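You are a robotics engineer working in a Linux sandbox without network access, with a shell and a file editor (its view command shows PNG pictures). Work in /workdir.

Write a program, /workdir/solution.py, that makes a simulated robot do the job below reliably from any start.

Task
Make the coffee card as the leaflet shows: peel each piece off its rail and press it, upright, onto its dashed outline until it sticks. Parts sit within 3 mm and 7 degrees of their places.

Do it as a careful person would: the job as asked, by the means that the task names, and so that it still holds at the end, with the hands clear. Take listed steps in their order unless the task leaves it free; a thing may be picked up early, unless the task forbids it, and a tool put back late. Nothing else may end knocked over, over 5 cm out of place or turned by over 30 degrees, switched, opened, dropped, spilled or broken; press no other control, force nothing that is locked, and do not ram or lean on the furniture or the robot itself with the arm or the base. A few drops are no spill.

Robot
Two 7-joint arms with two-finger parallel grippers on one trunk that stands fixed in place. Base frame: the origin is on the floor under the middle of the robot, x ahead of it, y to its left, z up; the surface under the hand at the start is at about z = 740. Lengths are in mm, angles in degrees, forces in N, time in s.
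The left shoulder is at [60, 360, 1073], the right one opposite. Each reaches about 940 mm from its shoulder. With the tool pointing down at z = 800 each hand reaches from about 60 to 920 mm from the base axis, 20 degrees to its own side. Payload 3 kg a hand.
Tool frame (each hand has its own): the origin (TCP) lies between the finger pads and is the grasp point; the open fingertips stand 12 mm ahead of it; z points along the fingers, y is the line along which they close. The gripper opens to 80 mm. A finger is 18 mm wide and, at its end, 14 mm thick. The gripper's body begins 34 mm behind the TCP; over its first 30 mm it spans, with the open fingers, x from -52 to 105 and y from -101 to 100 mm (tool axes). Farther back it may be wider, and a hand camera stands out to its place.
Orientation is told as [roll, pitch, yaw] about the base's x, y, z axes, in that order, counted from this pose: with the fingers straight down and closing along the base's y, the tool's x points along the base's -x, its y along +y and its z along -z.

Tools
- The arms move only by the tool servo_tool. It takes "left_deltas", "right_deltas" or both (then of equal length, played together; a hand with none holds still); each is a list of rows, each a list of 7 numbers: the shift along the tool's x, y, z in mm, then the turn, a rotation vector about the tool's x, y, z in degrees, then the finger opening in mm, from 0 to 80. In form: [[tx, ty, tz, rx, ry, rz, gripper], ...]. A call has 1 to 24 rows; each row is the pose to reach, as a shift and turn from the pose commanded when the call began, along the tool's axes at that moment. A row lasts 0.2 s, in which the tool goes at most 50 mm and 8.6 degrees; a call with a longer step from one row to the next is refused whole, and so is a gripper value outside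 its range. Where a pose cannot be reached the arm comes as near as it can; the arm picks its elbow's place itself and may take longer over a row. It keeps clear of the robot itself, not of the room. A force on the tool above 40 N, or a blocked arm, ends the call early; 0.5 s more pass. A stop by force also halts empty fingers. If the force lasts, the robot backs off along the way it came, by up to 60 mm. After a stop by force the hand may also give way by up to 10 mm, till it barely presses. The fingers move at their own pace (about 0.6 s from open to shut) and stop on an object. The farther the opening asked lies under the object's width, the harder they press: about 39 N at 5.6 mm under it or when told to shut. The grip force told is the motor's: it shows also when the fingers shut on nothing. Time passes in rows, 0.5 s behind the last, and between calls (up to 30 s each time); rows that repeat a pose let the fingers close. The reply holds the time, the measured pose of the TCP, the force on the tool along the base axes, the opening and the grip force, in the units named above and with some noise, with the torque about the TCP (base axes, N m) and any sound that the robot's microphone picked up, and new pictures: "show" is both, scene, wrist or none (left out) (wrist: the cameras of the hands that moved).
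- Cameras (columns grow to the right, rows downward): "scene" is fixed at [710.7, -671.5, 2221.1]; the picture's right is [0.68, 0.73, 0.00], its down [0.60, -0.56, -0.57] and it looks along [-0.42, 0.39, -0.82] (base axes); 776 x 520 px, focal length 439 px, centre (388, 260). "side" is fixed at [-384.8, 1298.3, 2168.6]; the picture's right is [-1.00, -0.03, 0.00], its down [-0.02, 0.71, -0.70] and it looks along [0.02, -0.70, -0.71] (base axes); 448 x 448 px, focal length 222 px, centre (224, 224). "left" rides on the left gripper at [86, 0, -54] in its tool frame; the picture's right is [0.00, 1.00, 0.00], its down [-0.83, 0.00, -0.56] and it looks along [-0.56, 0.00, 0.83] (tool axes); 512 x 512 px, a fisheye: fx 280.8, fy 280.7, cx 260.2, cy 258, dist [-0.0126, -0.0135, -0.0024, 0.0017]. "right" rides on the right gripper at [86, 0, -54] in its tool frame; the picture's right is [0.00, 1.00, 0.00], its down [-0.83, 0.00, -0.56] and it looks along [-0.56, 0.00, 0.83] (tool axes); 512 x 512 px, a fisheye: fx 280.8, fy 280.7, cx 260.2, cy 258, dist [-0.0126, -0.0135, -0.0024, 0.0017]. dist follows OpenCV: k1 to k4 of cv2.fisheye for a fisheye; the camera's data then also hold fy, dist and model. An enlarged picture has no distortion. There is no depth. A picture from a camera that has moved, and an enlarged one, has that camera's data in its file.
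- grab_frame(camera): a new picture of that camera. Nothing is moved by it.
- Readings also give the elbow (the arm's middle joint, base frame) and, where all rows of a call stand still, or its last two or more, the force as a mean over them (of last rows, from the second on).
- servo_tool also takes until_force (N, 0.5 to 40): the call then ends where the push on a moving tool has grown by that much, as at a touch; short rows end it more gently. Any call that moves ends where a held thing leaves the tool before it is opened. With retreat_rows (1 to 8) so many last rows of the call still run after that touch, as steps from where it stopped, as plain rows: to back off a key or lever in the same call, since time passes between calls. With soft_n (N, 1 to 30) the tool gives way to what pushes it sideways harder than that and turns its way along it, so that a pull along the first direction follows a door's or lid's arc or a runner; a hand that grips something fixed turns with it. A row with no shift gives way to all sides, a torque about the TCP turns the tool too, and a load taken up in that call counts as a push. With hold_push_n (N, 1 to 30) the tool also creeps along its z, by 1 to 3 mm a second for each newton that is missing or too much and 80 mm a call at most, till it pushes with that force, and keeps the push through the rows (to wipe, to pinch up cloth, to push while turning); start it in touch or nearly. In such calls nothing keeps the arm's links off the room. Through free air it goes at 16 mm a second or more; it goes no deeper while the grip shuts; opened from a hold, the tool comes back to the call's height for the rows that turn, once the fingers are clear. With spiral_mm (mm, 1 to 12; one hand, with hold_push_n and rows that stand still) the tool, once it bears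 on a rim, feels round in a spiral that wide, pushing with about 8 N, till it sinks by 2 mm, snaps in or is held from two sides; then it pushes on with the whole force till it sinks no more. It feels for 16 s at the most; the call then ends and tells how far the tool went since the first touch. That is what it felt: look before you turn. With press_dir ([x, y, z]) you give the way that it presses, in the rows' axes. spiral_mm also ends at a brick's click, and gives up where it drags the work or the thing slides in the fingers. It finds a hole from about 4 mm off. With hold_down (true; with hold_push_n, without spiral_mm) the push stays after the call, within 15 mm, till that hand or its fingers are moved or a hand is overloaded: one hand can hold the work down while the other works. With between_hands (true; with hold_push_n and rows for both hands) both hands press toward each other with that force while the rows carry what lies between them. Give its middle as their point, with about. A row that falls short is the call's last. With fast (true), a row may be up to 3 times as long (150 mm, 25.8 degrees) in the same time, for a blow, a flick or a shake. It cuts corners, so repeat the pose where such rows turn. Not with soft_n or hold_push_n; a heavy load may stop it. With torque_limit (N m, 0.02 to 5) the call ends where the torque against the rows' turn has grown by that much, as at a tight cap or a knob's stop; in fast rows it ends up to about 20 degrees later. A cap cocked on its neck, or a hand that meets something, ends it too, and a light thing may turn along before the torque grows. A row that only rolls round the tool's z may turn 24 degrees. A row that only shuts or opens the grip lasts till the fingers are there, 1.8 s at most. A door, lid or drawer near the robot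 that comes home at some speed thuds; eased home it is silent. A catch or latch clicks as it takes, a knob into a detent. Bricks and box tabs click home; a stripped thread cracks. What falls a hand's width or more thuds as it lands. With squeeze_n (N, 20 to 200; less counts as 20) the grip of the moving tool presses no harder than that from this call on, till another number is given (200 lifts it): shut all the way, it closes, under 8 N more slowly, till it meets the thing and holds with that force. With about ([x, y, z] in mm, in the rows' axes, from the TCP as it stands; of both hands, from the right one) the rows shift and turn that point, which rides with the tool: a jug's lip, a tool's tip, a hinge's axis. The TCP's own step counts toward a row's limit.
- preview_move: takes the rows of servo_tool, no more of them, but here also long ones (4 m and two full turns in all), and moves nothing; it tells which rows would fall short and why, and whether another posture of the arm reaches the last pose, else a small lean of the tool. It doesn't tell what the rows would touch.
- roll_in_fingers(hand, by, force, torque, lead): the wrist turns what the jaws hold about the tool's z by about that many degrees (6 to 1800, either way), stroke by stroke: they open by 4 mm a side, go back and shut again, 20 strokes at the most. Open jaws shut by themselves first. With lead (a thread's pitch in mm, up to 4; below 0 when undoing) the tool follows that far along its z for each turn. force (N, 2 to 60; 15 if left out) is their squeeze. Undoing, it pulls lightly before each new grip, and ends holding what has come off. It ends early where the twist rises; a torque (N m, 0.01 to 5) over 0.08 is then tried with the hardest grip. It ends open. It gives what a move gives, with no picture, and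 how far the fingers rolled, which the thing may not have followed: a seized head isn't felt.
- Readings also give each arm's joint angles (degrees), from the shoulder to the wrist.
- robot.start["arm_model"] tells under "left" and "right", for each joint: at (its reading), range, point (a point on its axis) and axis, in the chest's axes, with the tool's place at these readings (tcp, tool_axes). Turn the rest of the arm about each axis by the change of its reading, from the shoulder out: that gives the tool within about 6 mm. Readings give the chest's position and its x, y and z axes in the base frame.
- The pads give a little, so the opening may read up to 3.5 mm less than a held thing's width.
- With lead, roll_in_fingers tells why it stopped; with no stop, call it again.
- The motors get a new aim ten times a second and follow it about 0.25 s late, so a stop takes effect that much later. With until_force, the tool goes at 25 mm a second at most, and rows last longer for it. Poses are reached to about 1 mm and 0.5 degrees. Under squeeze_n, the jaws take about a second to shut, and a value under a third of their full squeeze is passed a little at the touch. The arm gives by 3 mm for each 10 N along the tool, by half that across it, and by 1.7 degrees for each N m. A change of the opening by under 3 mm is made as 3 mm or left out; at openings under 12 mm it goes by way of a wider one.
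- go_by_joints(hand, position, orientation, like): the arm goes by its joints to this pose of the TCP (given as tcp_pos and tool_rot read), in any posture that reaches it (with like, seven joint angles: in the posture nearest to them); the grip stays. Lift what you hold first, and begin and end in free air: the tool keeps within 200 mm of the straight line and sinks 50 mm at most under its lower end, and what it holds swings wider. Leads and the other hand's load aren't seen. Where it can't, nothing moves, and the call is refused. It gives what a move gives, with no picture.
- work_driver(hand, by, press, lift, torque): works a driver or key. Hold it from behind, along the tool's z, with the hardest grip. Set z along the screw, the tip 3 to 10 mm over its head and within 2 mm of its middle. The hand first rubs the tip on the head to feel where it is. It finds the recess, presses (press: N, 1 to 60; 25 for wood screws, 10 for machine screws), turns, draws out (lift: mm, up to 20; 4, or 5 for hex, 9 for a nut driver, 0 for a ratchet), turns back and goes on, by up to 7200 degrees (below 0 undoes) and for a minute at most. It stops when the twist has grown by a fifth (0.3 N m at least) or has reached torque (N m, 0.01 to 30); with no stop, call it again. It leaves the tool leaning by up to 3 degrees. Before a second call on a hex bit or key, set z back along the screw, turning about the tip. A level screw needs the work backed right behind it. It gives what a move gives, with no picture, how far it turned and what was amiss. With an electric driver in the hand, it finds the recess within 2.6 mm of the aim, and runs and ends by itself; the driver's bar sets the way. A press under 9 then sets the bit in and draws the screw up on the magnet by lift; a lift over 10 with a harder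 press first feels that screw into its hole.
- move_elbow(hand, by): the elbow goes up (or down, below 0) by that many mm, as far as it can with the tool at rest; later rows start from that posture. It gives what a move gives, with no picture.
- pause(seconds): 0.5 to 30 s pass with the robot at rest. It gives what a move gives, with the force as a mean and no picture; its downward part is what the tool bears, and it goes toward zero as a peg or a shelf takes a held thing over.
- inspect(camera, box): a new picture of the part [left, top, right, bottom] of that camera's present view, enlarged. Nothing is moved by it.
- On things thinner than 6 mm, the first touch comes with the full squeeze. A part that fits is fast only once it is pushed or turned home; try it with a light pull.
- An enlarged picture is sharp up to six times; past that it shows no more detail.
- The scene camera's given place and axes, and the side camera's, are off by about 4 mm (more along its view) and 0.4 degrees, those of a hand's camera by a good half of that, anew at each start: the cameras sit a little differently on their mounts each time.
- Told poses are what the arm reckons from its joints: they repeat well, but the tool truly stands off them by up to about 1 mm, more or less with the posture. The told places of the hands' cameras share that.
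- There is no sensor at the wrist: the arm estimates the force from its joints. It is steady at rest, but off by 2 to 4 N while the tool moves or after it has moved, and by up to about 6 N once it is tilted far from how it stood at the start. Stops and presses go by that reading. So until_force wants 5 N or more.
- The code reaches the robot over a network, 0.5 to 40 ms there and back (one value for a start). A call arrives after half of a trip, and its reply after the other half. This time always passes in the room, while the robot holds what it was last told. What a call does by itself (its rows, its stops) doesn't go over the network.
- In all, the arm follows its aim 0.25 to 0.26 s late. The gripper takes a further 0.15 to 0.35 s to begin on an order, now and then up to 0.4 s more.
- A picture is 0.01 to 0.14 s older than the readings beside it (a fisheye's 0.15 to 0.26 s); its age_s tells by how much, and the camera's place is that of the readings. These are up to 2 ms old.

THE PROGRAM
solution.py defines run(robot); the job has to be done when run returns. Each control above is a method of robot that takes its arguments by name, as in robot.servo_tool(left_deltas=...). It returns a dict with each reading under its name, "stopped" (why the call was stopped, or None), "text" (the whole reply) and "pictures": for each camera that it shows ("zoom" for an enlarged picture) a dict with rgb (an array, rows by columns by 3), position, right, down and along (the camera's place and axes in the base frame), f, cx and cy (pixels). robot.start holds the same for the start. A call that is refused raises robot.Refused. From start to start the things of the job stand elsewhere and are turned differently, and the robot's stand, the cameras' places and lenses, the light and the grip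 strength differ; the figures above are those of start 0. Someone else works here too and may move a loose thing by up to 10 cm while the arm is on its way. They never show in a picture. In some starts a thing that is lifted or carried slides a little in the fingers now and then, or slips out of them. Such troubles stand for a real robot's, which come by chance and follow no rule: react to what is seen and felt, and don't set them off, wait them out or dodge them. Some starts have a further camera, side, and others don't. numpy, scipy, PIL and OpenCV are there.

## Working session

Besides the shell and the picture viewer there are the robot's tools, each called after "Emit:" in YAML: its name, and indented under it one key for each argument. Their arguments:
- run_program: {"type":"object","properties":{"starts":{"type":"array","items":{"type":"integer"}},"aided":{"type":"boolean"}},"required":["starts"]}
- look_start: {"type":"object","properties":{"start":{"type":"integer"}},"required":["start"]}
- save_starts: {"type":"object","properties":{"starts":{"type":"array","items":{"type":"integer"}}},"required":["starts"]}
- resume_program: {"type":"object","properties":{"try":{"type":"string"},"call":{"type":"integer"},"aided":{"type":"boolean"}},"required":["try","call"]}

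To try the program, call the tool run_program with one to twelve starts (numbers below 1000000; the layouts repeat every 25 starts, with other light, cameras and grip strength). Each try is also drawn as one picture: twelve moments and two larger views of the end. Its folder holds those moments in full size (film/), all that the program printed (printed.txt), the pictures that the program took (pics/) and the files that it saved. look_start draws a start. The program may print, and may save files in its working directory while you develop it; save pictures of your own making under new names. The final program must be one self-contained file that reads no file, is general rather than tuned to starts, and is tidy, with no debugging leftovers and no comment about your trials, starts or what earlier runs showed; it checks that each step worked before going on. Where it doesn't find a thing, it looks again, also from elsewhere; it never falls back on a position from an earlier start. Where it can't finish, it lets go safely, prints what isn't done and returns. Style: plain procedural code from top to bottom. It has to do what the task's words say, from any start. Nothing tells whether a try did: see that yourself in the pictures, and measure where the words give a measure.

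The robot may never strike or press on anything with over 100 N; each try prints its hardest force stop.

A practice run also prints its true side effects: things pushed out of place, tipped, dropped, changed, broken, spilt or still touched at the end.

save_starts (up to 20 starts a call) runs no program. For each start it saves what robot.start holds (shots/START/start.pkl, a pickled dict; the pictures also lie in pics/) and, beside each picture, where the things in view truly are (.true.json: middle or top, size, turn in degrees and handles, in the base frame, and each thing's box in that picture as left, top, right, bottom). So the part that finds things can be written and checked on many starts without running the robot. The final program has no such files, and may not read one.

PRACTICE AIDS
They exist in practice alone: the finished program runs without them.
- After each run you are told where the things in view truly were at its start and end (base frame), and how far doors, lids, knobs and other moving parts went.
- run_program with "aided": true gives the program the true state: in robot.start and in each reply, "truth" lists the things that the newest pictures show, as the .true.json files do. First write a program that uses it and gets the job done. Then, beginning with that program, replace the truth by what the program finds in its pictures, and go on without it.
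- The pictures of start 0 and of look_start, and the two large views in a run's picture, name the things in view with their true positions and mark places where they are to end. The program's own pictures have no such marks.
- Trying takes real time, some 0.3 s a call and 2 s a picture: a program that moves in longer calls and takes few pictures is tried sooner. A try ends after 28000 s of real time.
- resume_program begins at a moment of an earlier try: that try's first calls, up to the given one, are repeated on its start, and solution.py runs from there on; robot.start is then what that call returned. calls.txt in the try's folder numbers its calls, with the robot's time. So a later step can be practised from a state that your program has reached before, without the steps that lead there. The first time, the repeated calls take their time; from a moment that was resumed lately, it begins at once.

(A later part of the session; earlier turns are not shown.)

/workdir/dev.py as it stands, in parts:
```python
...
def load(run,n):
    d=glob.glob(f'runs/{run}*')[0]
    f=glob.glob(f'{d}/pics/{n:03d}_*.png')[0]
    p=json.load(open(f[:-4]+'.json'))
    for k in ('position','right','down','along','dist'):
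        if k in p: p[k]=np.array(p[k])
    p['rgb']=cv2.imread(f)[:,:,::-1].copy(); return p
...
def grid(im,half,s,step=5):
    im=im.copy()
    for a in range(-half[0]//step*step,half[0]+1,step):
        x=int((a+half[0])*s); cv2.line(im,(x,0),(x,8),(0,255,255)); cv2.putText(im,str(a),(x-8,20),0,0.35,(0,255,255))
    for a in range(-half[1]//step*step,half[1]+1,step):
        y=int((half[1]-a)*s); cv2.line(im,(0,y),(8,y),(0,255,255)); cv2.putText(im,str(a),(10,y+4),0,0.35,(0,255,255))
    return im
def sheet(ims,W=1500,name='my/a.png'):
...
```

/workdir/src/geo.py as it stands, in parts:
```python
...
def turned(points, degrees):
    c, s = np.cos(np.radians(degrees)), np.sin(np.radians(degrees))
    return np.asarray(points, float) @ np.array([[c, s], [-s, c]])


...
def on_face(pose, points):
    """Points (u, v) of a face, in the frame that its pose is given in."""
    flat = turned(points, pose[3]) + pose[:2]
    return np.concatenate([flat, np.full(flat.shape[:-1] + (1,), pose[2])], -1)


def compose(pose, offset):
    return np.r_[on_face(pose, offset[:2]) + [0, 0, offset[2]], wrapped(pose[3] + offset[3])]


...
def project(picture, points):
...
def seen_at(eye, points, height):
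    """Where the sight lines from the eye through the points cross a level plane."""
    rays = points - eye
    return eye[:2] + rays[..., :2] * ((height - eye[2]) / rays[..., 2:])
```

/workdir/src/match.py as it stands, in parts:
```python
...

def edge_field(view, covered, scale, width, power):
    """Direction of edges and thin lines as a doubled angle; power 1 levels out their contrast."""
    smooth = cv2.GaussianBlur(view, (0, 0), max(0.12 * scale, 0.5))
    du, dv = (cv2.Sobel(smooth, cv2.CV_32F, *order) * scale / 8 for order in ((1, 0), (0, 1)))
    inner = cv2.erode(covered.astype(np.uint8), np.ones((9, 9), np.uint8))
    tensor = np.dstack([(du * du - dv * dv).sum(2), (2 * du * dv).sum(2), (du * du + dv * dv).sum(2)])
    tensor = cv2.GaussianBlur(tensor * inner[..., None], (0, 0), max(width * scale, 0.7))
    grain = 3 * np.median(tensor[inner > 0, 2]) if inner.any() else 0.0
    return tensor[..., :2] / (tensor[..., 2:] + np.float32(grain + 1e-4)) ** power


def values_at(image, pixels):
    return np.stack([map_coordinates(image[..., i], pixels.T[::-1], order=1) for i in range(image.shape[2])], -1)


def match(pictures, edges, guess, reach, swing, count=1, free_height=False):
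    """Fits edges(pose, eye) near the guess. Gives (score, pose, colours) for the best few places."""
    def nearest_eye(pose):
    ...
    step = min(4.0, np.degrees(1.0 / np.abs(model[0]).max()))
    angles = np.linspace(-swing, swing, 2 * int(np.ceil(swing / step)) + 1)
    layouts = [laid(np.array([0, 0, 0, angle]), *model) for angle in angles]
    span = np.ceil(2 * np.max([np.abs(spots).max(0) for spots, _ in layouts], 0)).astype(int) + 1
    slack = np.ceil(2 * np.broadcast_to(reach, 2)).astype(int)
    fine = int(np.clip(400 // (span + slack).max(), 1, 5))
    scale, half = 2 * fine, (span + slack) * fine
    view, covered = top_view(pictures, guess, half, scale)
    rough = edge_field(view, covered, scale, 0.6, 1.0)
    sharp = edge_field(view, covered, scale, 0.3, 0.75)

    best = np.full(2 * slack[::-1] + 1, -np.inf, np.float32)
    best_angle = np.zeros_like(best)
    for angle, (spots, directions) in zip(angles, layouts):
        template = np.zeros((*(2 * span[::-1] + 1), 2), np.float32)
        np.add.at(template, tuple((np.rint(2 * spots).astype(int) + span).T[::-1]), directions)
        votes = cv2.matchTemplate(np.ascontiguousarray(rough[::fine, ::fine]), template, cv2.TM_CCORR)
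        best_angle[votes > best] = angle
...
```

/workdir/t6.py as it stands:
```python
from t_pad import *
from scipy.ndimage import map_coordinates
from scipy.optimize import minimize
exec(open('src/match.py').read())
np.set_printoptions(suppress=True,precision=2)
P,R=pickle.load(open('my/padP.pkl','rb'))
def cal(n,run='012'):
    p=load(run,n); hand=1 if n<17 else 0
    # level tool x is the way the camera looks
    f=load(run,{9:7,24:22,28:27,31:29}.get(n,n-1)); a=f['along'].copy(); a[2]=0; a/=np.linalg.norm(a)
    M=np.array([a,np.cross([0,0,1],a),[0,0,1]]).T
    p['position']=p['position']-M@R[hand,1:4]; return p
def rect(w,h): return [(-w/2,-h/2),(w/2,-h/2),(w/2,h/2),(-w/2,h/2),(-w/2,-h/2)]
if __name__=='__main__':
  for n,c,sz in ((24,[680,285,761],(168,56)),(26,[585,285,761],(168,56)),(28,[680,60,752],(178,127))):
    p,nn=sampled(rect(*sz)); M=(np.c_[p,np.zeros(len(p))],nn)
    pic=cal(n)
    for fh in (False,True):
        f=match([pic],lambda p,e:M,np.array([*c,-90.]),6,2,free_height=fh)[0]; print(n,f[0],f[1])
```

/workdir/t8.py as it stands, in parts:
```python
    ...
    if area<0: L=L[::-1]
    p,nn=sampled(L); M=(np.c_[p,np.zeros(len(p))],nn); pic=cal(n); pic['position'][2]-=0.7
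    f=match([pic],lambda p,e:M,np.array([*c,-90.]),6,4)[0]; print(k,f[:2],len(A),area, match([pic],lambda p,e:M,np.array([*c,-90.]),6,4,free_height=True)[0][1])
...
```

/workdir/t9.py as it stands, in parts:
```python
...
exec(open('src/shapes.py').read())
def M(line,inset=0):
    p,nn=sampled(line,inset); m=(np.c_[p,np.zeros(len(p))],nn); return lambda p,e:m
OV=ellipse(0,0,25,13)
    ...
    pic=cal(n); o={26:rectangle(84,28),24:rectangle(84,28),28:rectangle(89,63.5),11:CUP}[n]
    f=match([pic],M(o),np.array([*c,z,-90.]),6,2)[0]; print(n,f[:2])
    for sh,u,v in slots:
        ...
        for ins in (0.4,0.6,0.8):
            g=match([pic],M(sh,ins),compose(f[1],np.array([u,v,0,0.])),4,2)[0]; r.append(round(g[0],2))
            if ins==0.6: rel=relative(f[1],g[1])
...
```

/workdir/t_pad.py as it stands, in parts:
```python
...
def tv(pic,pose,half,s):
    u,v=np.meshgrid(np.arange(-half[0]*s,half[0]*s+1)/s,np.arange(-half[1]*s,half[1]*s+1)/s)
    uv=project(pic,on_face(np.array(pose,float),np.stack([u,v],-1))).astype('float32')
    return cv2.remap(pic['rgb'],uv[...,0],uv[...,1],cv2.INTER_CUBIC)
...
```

View /workdir/my/a.png

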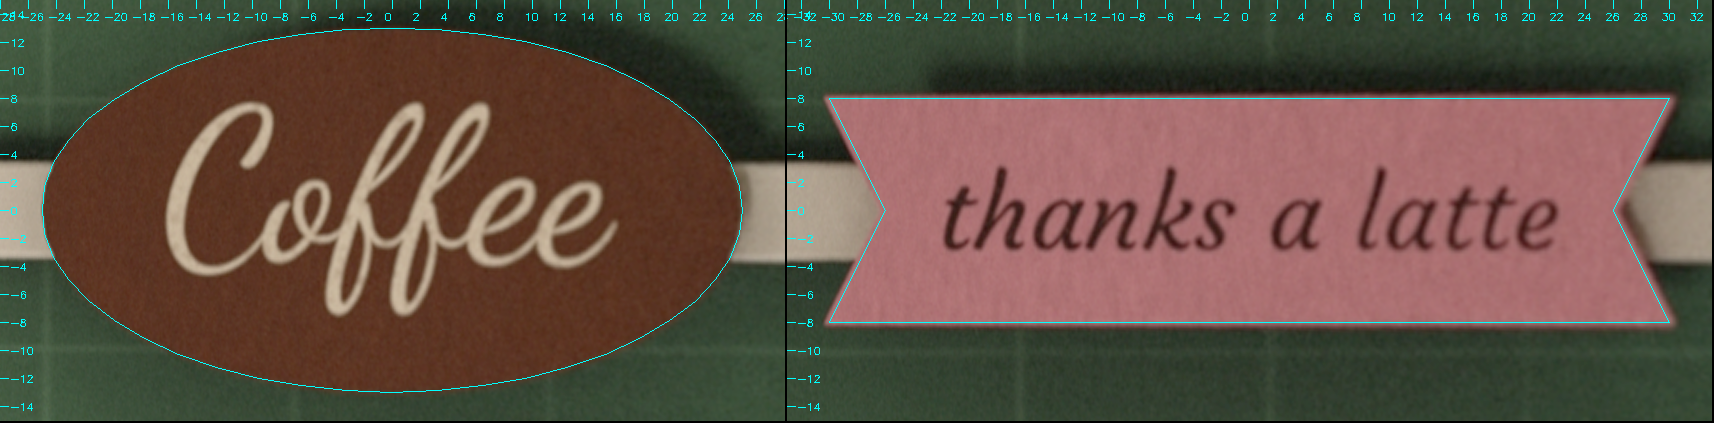

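View /workdir/my/b.png

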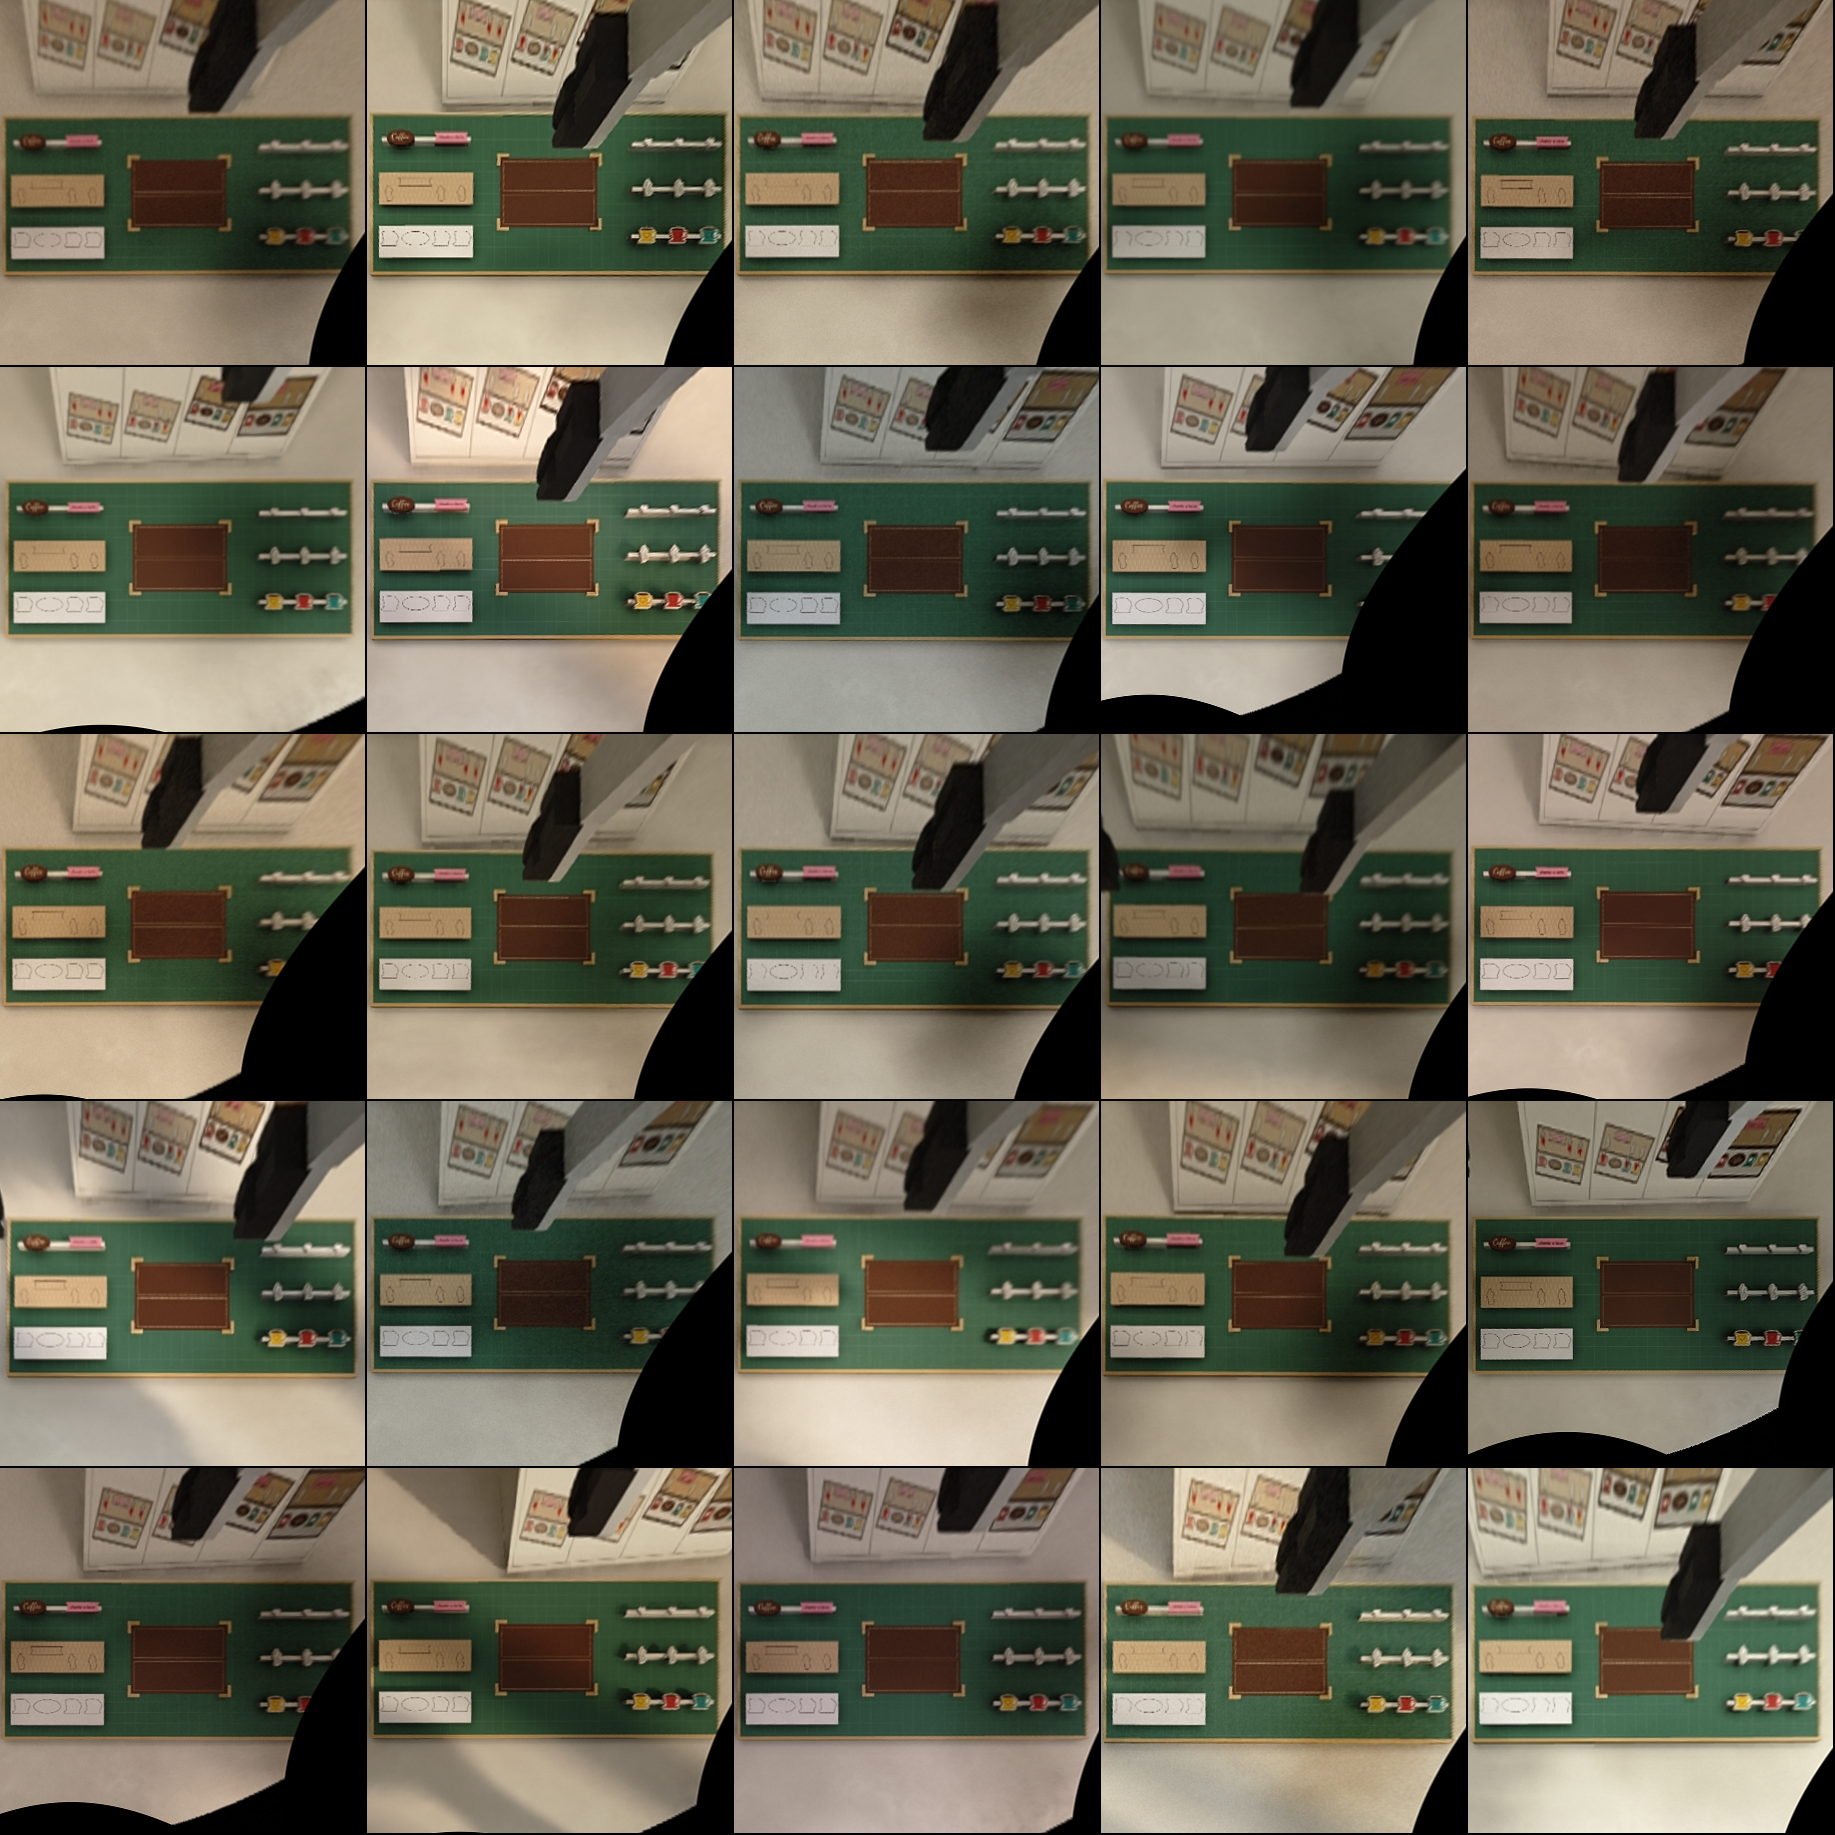

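```bash
cd /workdir; python3 - <<'EOF'
s=open('src/match.py').read()
a=s.index('def edge_field'); b=s.index('def values_at')
s=s[:a]+'''def edge_field(view, covered, scale, width, power):
    """Direction of edges and thin lines as a doubled angle; power 1 levels out their contrast."""
    width = max(width, 0.7 / scale)
    smooth = cv2.GaussianBlur(view, (0, 0), width * scale)
    du, dv = (cv2.Sobel(smooth, cv2.CV_32F, *order) * (scale / 8) for order in ((1, 0), (0, 1)))
    uu, uv, vv = (cv2.Sobel(smooth, cv2.CV_32F, *order) * (scale ** 2 * (width + 0.2) / 4)
                  for order in ((2, 0), (1, 1), (0, 2)))
    tensor = np.dstack([(du * du - dv * dv + uu * uu - vv * vv).sum(2),
                        (2 * du * dv + 2 * uv * (uu + vv)).sum(2),
                        (du * du + dv * dv + uu * uu + vv * vv + 2 * uv * uv).sum(2)])
    inner = cv2.erode(covered.astype(np.uint8), np.ones((3, 3), np.uint8), iterations=int(3 * width * scale) + 2)
    tensor = cv2.GaussianBlur(tensor * inner[..., None], (0, 0), 0.6 * width * scale)
    grain = 3 * np.median(tensor[inner > 0, 2]) if inner.any() else 0.0
    return tensor[..., :2] / (tensor[..., 2:] + np.float32(grain + 1e-4)) ** power


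'''+s[b:]
s=s.replace("edge_field(view, covered, scale, 0.6, 1.0)","edge_field(view, covered, scale, 0.5, 1.0)").replace("edge_field(view, covered, scale, 0.3, 0.75)","edge_field(view, covered, scale, 0.35, 0.7)")
open('src/match.py','w').write(s)
EOF
python3 t9.py
cat > t11.py <<'EOF'
from t6 import *
from dev import grid
pic=cal(28); H=(95,70); s=8
im=np.ascontiguousarray(tv(pic,[678.71,58.58,753.3,-89.78],H,s)[::-1]); im=(255*(im/255.)**0.6).astype('uint8')
L=np.array(rect(178,127))
cv2.polylines(im,[np.int32(np.c_[(L[:,0]+H[0])*s,(H[1]-L[:,1])*s])],False,(0,255,255),1); sheet([grid(im,H,s,5)],W=1900)
EOF
python3 t11.py
```

```text
26 (np.float64(0.9804696851177257), array([584.47, 283.65, 762.5 , -89.71]))
    [-65.17   5.58   0.    -0.08] [np.float64(0.67), np.float64(0.66), np.float64(0.66)]
    [-18.57   5.47   0.    -0.02] [np.float64(0.73), np.float64(0.72), np.float64(0.72)]
    [27.65  5.51  0.    0.02] [np.float64(0.77), np.float64(0.76), np.float64(0.76)]
    [64.67  5.56  0.    0.17] [np.float64(0.8), np.float64(0.8), np.float64(0.8)]
24 (np.float64(0.87989512060615), array([678.73, 283.36, 762.5 , -89.66]))
    [-66.7   -8.54   0.    -0.01] [np.float64(0.63), np.float64(0.62), np.float64(0.63)]
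    [26.38 -8.6   0.    0.14] [np.float64(0.61), np.float64(0.64), np.float64(0.64)]
    [63.39 -8.64  0.    0.09] [np.float64(0.63), np.float64(0.66), np.float64(0.67)]
    [-19.9   11.47   0.    -0.08] [np.float64(0.52), np.float64(0.53), np.float64(0.51)]
28 (np.float64(0.8001824354303783), array([678.74,  58.55, 753.3 , -89.74]))
    [  0.39 -29.2    0.     0.  ] [np.float64(0.79), np.float64(0.8), np.float64(0.8)]
    [ 0.22 31.65  0.    0.  ] [np.float64(0.8), np.float64(0.81), np.float64(0.8)]
11 (np.float64(0.8540674655484802), array([ 595.07, -109.4 ,  762.7 ,  -89.25]))
    [-1.57 -0.82  0.   -0.42] [np.float64(0.34), np.float64(0.36), np.float64(0.35)]
(np.float64(0.7968855952754854), array([768.87, 329.38, 762.7 , -89.47]))
(np.float64(0.8529692700331756), array([769.9 , 238.72, 762.7 , -89.66]))
```

View /workdir/my/a.png

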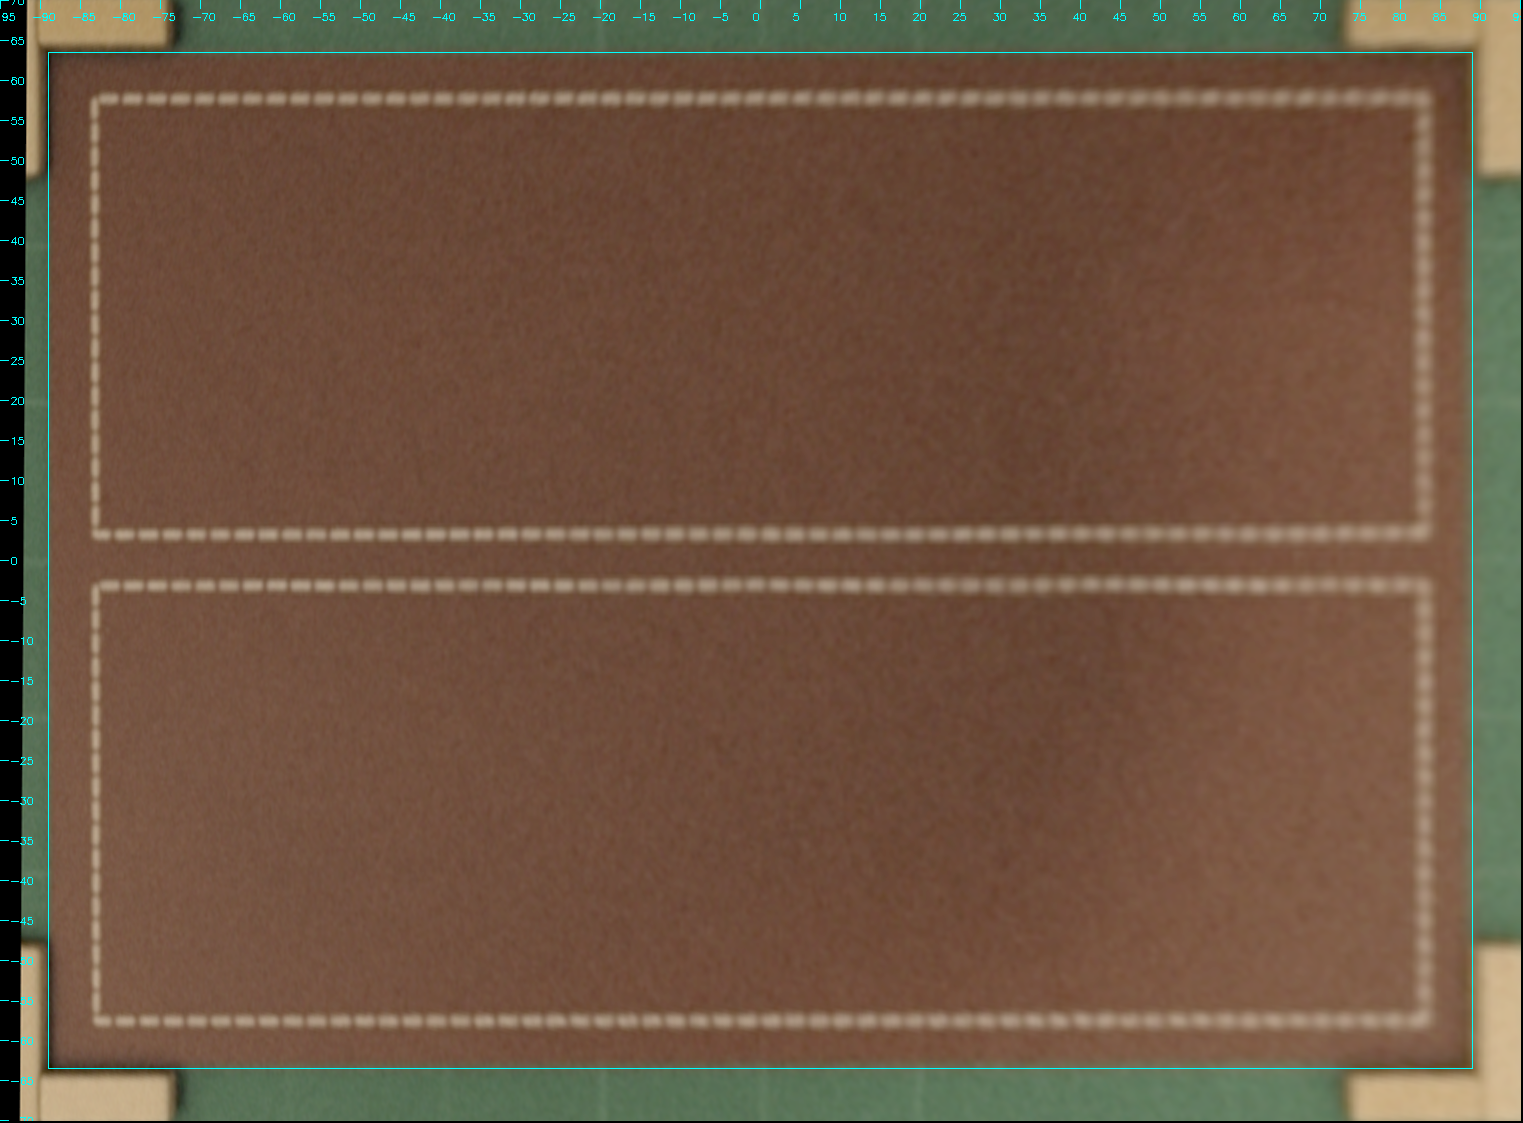

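```bash
cd /workdir; cat > src/match.py <<'EOF'
# ---------------------------------------------------------------- matching edges and dashed lines
# A model is a set of points (u, v, height), each with the normal of its edge or line and an ink:
# 0 for an edge between two colours, 1 for a dark line, -1 for a light one.

def in_sight(picture, points):
    """False for points that the fingers, or the piece in them, hide."""
    clear = np.ones(points.shape[:-1], bool)
    for pose, low, high in picture.get("blind", ()):
        spot = turned(seen_at(picture["position"], points, pose[2]) - pose[:2], -pose[3])
        clear &= ((spot < low) | (spot > high)).any(-1)
    return clear


def top_view(pictures, pose, half, scale):
    """The pictures laid out flat on a face, in log colour, and where they cover it."""
    u, v = np.meshgrid(*(np.arange(-h, h + 1) / scale for h in half))
    points = on_face(pose, np.stack([u, v], -1))
    view = np.zeros(u.shape + (3,), np.float32)
    covered = np.zeros(u.shape, bool)
    for picture in pictures:
        pixels = project(picture, points).astype(np.float32)
        fresh = ((pixels > 1) & (pixels < np.array(picture["rgb"].shape[1::-1]) - 2)).all(-1)
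        fresh &= in_sight(picture, points) & ~covered
        shades = np.log(cv2.GaussianBlur(picture["rgb"].astype(np.float32), (0, 0), 0.6) + 20)
        view[fresh] = cv2.remap(shades, pixels, None, cv2.INTER_CUBIC)[fresh]
        covered |= fresh
    return view, covered


def edge_field(view, covered, scale):
    """Edges and dark lines as doubled-angle vectors, the contrast around them, and where both hold."""
    width = max(0.3 * scale, 0.7)
    smooth = cv2.GaussianBlur(view, (0, 0), width)
    du, dv = (cv2.Sobel(smooth, cv2.CV_32F, *order) * (scale / 8) for order in ((1, 0), (0, 1)))
    uu, uv, vv = (cv2.Sobel(smooth.sum(2), cv2.CV_32F, *order) * (scale ** 2 / 8)
                  for order in ((2, 0), (1, 1), (0, 2)))
    slope = np.sqrt((du * du + dv * dv).sum(2)) + 1e-6
    field = np.dstack([(du * du - dv * dv).sum(2) / slope, (2 * du * dv).sum(2) / slope, uu - vv, 2 * uv])
    known = cv2.erode(covered.astype(np.uint8), np.ones((3, 3), np.uint8), iterations=int(3 * width) + 2)
    field *= known[..., None]
    energy = cv2.GaussianBlur((field ** 2).sum(2), (0, 0), 1.5 * width)
    grain = 3 * np.median(energy[known > 0]) if known.any() else 0.0
    return field, np.sqrt(energy + np.float32(grain + 1e-4))[..., None], known[..., None].astype(np.float32)


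def values_at(image, pixels):
    return np.stack([map_coordinates(image[..., i], pixels.T[::-1], order=1) for i in range(image.shape[2])], -1)


def match(pictures, model_at, guess, reach, swing, count=1, free_height=False):
    """Fits model_at(pose, eye) within reach (mm) and swing (degrees) of the guess.

    Gives the best few fits as (score, pose); a score near 1 means that all visible edges agree.
    """
    def eye_for(pose):
        return min((np.asarray(p["position"]) for p in pictures), key=lambda e: np.linalg.norm(e - pose[:3]))

    def laid(model, offset):
        pose = compose(guess, offset)
        points = on_face(pose, model[:, :2]) + model[:, :3] * [0, 0, 1]
        spots = turned(seen_at(eye_for(pose), points, guess[2]) - guess[:2], -guess[3])
        angle = 2 * (np.arctan2(model[:, 4], model[:, 3]) + np.radians(offset[3]))
        direction, ink = np.c_[np.cos(angle), np.sin(angle)], model[:, 5:]
        return spots, np.c_[direction * (ink == 0), direction * ink]

    def agreement(field, model, offset):
        spots, wanted = laid(model, offset)
        return (values_at(field, spots * scale + half) * wanted).sum(1)

    model = model_at(guess, eye_for(guess))
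    step = min(4.0, np.degrees(0.8 / np.abs(model[:, :2]).max()))
    angles = np.linspace(-swing, swing, 2 * int(np.ceil(swing / step)) + 1)
    layouts = [laid(model, np.array([0, 0, 0, angle])) for angle in angles]
    span = np.ceil(2 * np.max([np.abs(spots).max(0) for spots, _ in layouts], 0)).astype(int) + 4
    slack = np.ceil(2 * np.broadcast_to(reach, 2)).astype(int)
    fine = int(np.clip(450 // (span + slack).max(), 1, 4))
    scale, half = 2 * fine, (span + slack) * fine
    field, contrast, known = edge_field(*top_view(pictures, guess, half, scale), scale)
    level, sharp = field / contrast, field / np.sqrt(contrast)
    rough = np.ascontiguousarray(cv2.GaussianBlur(level, (0, 0), 0.3 * scale)[::fine, ::fine])

    best = np.full(2 * slack[::-1] + 1, -np.inf, np.float32)
    best_angle = np.zeros_like(best)
    for angle, (spots, wanted) in zip(angles, layouts):
        template = np.zeros((*(2 * span[::-1] + 1), 4), np.float32)
        np.add.at(template, tuple((np.rint(2 * spots).astype(int) + span).T[::-1]), wanted)
        votes = cv2.matchTemplate(rough, template, cv2.TM_CCORR)
        best_angle[votes > best] = angle
        best = np.maximum(best, votes)

    fits = []
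    moves = np.diag([0.4, 0.4, 0.4, step / 2])[[0, 1, 2, 3] if free_height else [0, 1, 3]]
    options = dict(initial_simplex=np.eye(len(moves) + 1)[:, 1:], xatol=0.05, fatol=0.1)
    for _ in range(count):
        row, column = np.unravel_index(best.argmax(), best.shape)
        start = np.array([(column - slack[0]) / 2, (row - slack[1]) / 2, 0.0, best_angle[row, column]])
        cv2.circle(best, (int(column), int(row)), 20, -1e9, -1)
        model = model_at(compose(guess, start), eye_for(compose(guess, start)))
        steps = minimize(lambda k: -agreement(sharp, model, start + k @ moves).sum(), np.zeros(len(moves)),
                         method="Nelder-Mead", options=options).x
        offset = start + steps @ moves
        visible = values_at(known, laid(model, offset)[0] * scale + half).sum()
        score = np.minimum(agreement(level, model, offset), 1).sum() / max(visible, min(0.6 * len(model), 250))
        fits.append((score, compose(guess, offset)))
    return sorted(fits, key=lambda fit: -fit[0])
EOF
python3 - <<'EOF'
s=open('/workdir/t9.py').read()
s=s.replace("def M(line,inset=0):","def M(line,inset=0,ink=0):").replace("m=(np.c_[p,np.zeros(len(p))],nn)","m=np.c_[p,np.zeros(len(p)),nn,np.full(len(p),ink)]").replace("M(sh,ins)","M(sh,ins,-1 if n==28 else 1)").replace("r.append(round(g[0],2))","r.append(round(float(g[0]),2))")
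s=s.replace("f=match([pic],M(o),np.array([*c,z,-90.]),6,2)[0]","f=match([pic],M(o),np.array([*c,z,-90.]),6,2,free_height=True)[0]")
open('/workdir/t9.py','w').write(s)
EOF
python3 t9.py
```

```text
26 (np.float64(0.8384032464483004), array([584.46, 283.47, 763.44, -89.71]))
    [-65.01   5.53   0.    -0.11] [0.3, 0.72, 0.99]
    [-18.58   5.44   0.     0.02] [0.45, 0.87, 1.0]
    [27.33  5.52  0.    0.04] [0.31, 0.84, 0.99]
    [64.04  5.51  0.    0.1 ] [0.45, 0.86, 0.99]
24 (np.float64(0.7932381502114216), array([678.71, 283.25, 763.38, -89.67]))
    [-66.51  -8.54   0.    -0.19] [0.31, 0.89, 0.99]
    [26.14 -8.56  0.   -0.07] [0.51, 0.92, 1.0]
    [63.   -8.59  0.   -0.05] [0.6, 0.91, 0.99]
    [-19.91  11.4    0.    -0.01] [0.56, 0.89, 0.93]
28 (np.float64(0.6973498548888908), array([678.88,  58.67, 752.93, -90.  ]))
    [  0.34 -30.54   0.     0.27] [0.75, 0.88, 0.89]
    [-0.   30.43  0.    0.27] [0.76, 0.88, 0.88]
11 (np.float64(0.5747271068470131), array([ 594.85, -109.66,  763.24,  -89.78]))
    [-1.81 -0.58  0.    0.01] [0.29, 0.82, 0.82]
(np.float64(0.8095237465647503), array([768.87, 329.37, 762.7 , -89.41]))
(np.float64(0.5530945990429916), array([769.93, 238.81, 762.7 , -89.61]))
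```

```bash
cd /workdir; cat > t12.py <<'EOF'
from t_pad import *
import json,collections
np.set_printoptions(suppress=True,precision=2,linewidth=150)
C=collections.defaultdict(list); ch=[]
pts={'cup':[(-2,-7),(-2,6.5),(-2,0),(4,-5),(-8,-4)],'panel':[(0,-22),(50,23),(-50,-22),(40,-22)],'oval':[(-20,0),(20,0),(0,10),(-6,-9),(10,-8)],'banner':[(0,5.5),(15,-5.5),(-15,-5.5)],'steam':[(0,7),(-1,0),(2,-7)],'card':[(0,30),(40,-30)],'heart':[(0,0)]}
for s in range(45):
    d=pickle.load(open(f'shots/{s}/start.pkl','rb')); ch.append([*d['chest position'],*np.ravel(d['chest axes'])[[1,2,5]],*d['left_tcp_pos'],*d['right_tcp_pos'],d['left_joint angles'][6],d['right_joint angles'][6]])
    for h in ('left','right'):
        pic=d['pictures'][h]
        for t in json.load(open(f'shots/{s}/pics/000_{h}.true.json'))['things']:
            k=[k for k in pts if k in t['name']]
            if not k or abs(t['centre'][1]-pic['position'][1])>200: continue
            P=on_face(np.array([*t['centre'][:2],t['foot_top_z'][1],-90.]),pts[k[0]]); uv=np.rint(project(pic,P)).astype(int)
            if (uv<0).any() or (uv>511).any(): continue
            c=np.median(np.log(pic['rgb'][uv[:,1],uv[:,0]]+20.),0); C[t['name']].append([c[0]-c[1],c[2]-c[1],np.exp(c.mean())-20])
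for k,v in C.items(): v=np.array(v); print(k,len(v),np.median(v,0),v.min(0),v.max(0))
ch=np.array(ch); print(ch.min(0),ch.max(0))
print(d['arm_model']['left'].keys() if isinstance(d['arm_model']['left'],dict) else d['arm_model']['left']); print(str(d['arm_model']['left'])[:900])
EOF
python3 t12.py
```

```text
tan ribbed panel 45 [  0.17  -0.27 122.07] [ 0.06 -0.33 98.44] [  0.24  -0.18 170.14]
white lower panel 45 [  0.05  -0.06 173.9 ] [ -0.05  -0.1  125.34] [  0.12   0.02 231.44]
oval coffee label 45 [ 0.37 -0.3  39.84] [-0.13 -0.42 21.91] [ 0.48 -0.16 84.  ]
pink greeting banner 45 [  0.43   0.03 118.75] [ 0.3  -0.04 59.47] [  0.61   0.14 171.66]
large brown card 23 [ 0.43 -0.27 35.48] [ 0.33 -0.35 26.78] [ 0.49 -0.18 58.78]
red cup cutout 43 [ 1.07 -0.12 38.62] [ 0.97 -0.27 21.16] [ 1.23 -0.02 83.35]
steam cutout 129 [  0.07  -0.11 115.05] [ 0.   -0.26 56.31] [  0.2   -0.03 194.76]
teal cup cutout 43 [-0.79 -0.12 51.28] [-0.92 -0.22 23.5 ] [-0.59 -0.03 99.91]
yellow cup cutout 43 [ 0.27 -1.06 68.53] [ 0.17 -1.33 34.36] [  0.41  -0.9  126.52]
small heart cutout 68 [  0.1   -0.07 131.81] [-0.14 -0.21 67.98] [  0.23   0.01 193.28]
coffee card leaflet 5 [  0.06  -0.1  125.08] [ -0.03  -0.13 102.82] [  0.1   -0.01 134.43]
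[  -0.2   -0.2 1072.8    0.     0.     0.   428.9  160.5  985.5  409.9 -592.5  985.7   -4.1  -33.9] [   0.2    0.2 1073.2    0.     0.     0.   658.7  397.1 1091.1  652.8 -136.5 1090.    21.5   24.8]
dict_keys(['at', 'range', 'point', 'axis', 'slides', 'tcp', 'tool_axes'])
{'at': [15.22, -4.4, 5.14, 136.83, 0.52, 47.57, 20.01], 'range': [[-164.0, 164.0], [-99.0, 99.0], [-164.0, 164.0], [6.0, 174.0], [-164.0, 164.0], [-33.0, 179.0], [-209.0, 119.0]], 'point': [[60.0, 360.0, 0.0], [60.0, 360.0, 0.0], [36.6, 366.4, 315.1], [113.7, 337.7, 321.4], [432.1, 221.1, 123.1], [432.1, 221.1, 123.1], [514.7, 191.1, 16.0]], 'axis': [[0.0, 0.0, -1.0], [0.2626, 0.9649, 0.0], [0.074, -0.0201, -0.9971], [0.3477, 0.9376, 0.0069], [-0.6934, 0.2522, 0.6749], [0.3419, 0.9397, 0.0001], [0.0003, -0.0002, 1.0]], 'slides': [False, False, False, False, False, False, False], 'tcp': [514.7, 191.1, -84.0], 'tool_axes': [[-1.0, -0.0004, 0.0003], [-0.0004, 1.0, 0.0002], [-0.0003, 0.0002, -1.0]]}
```

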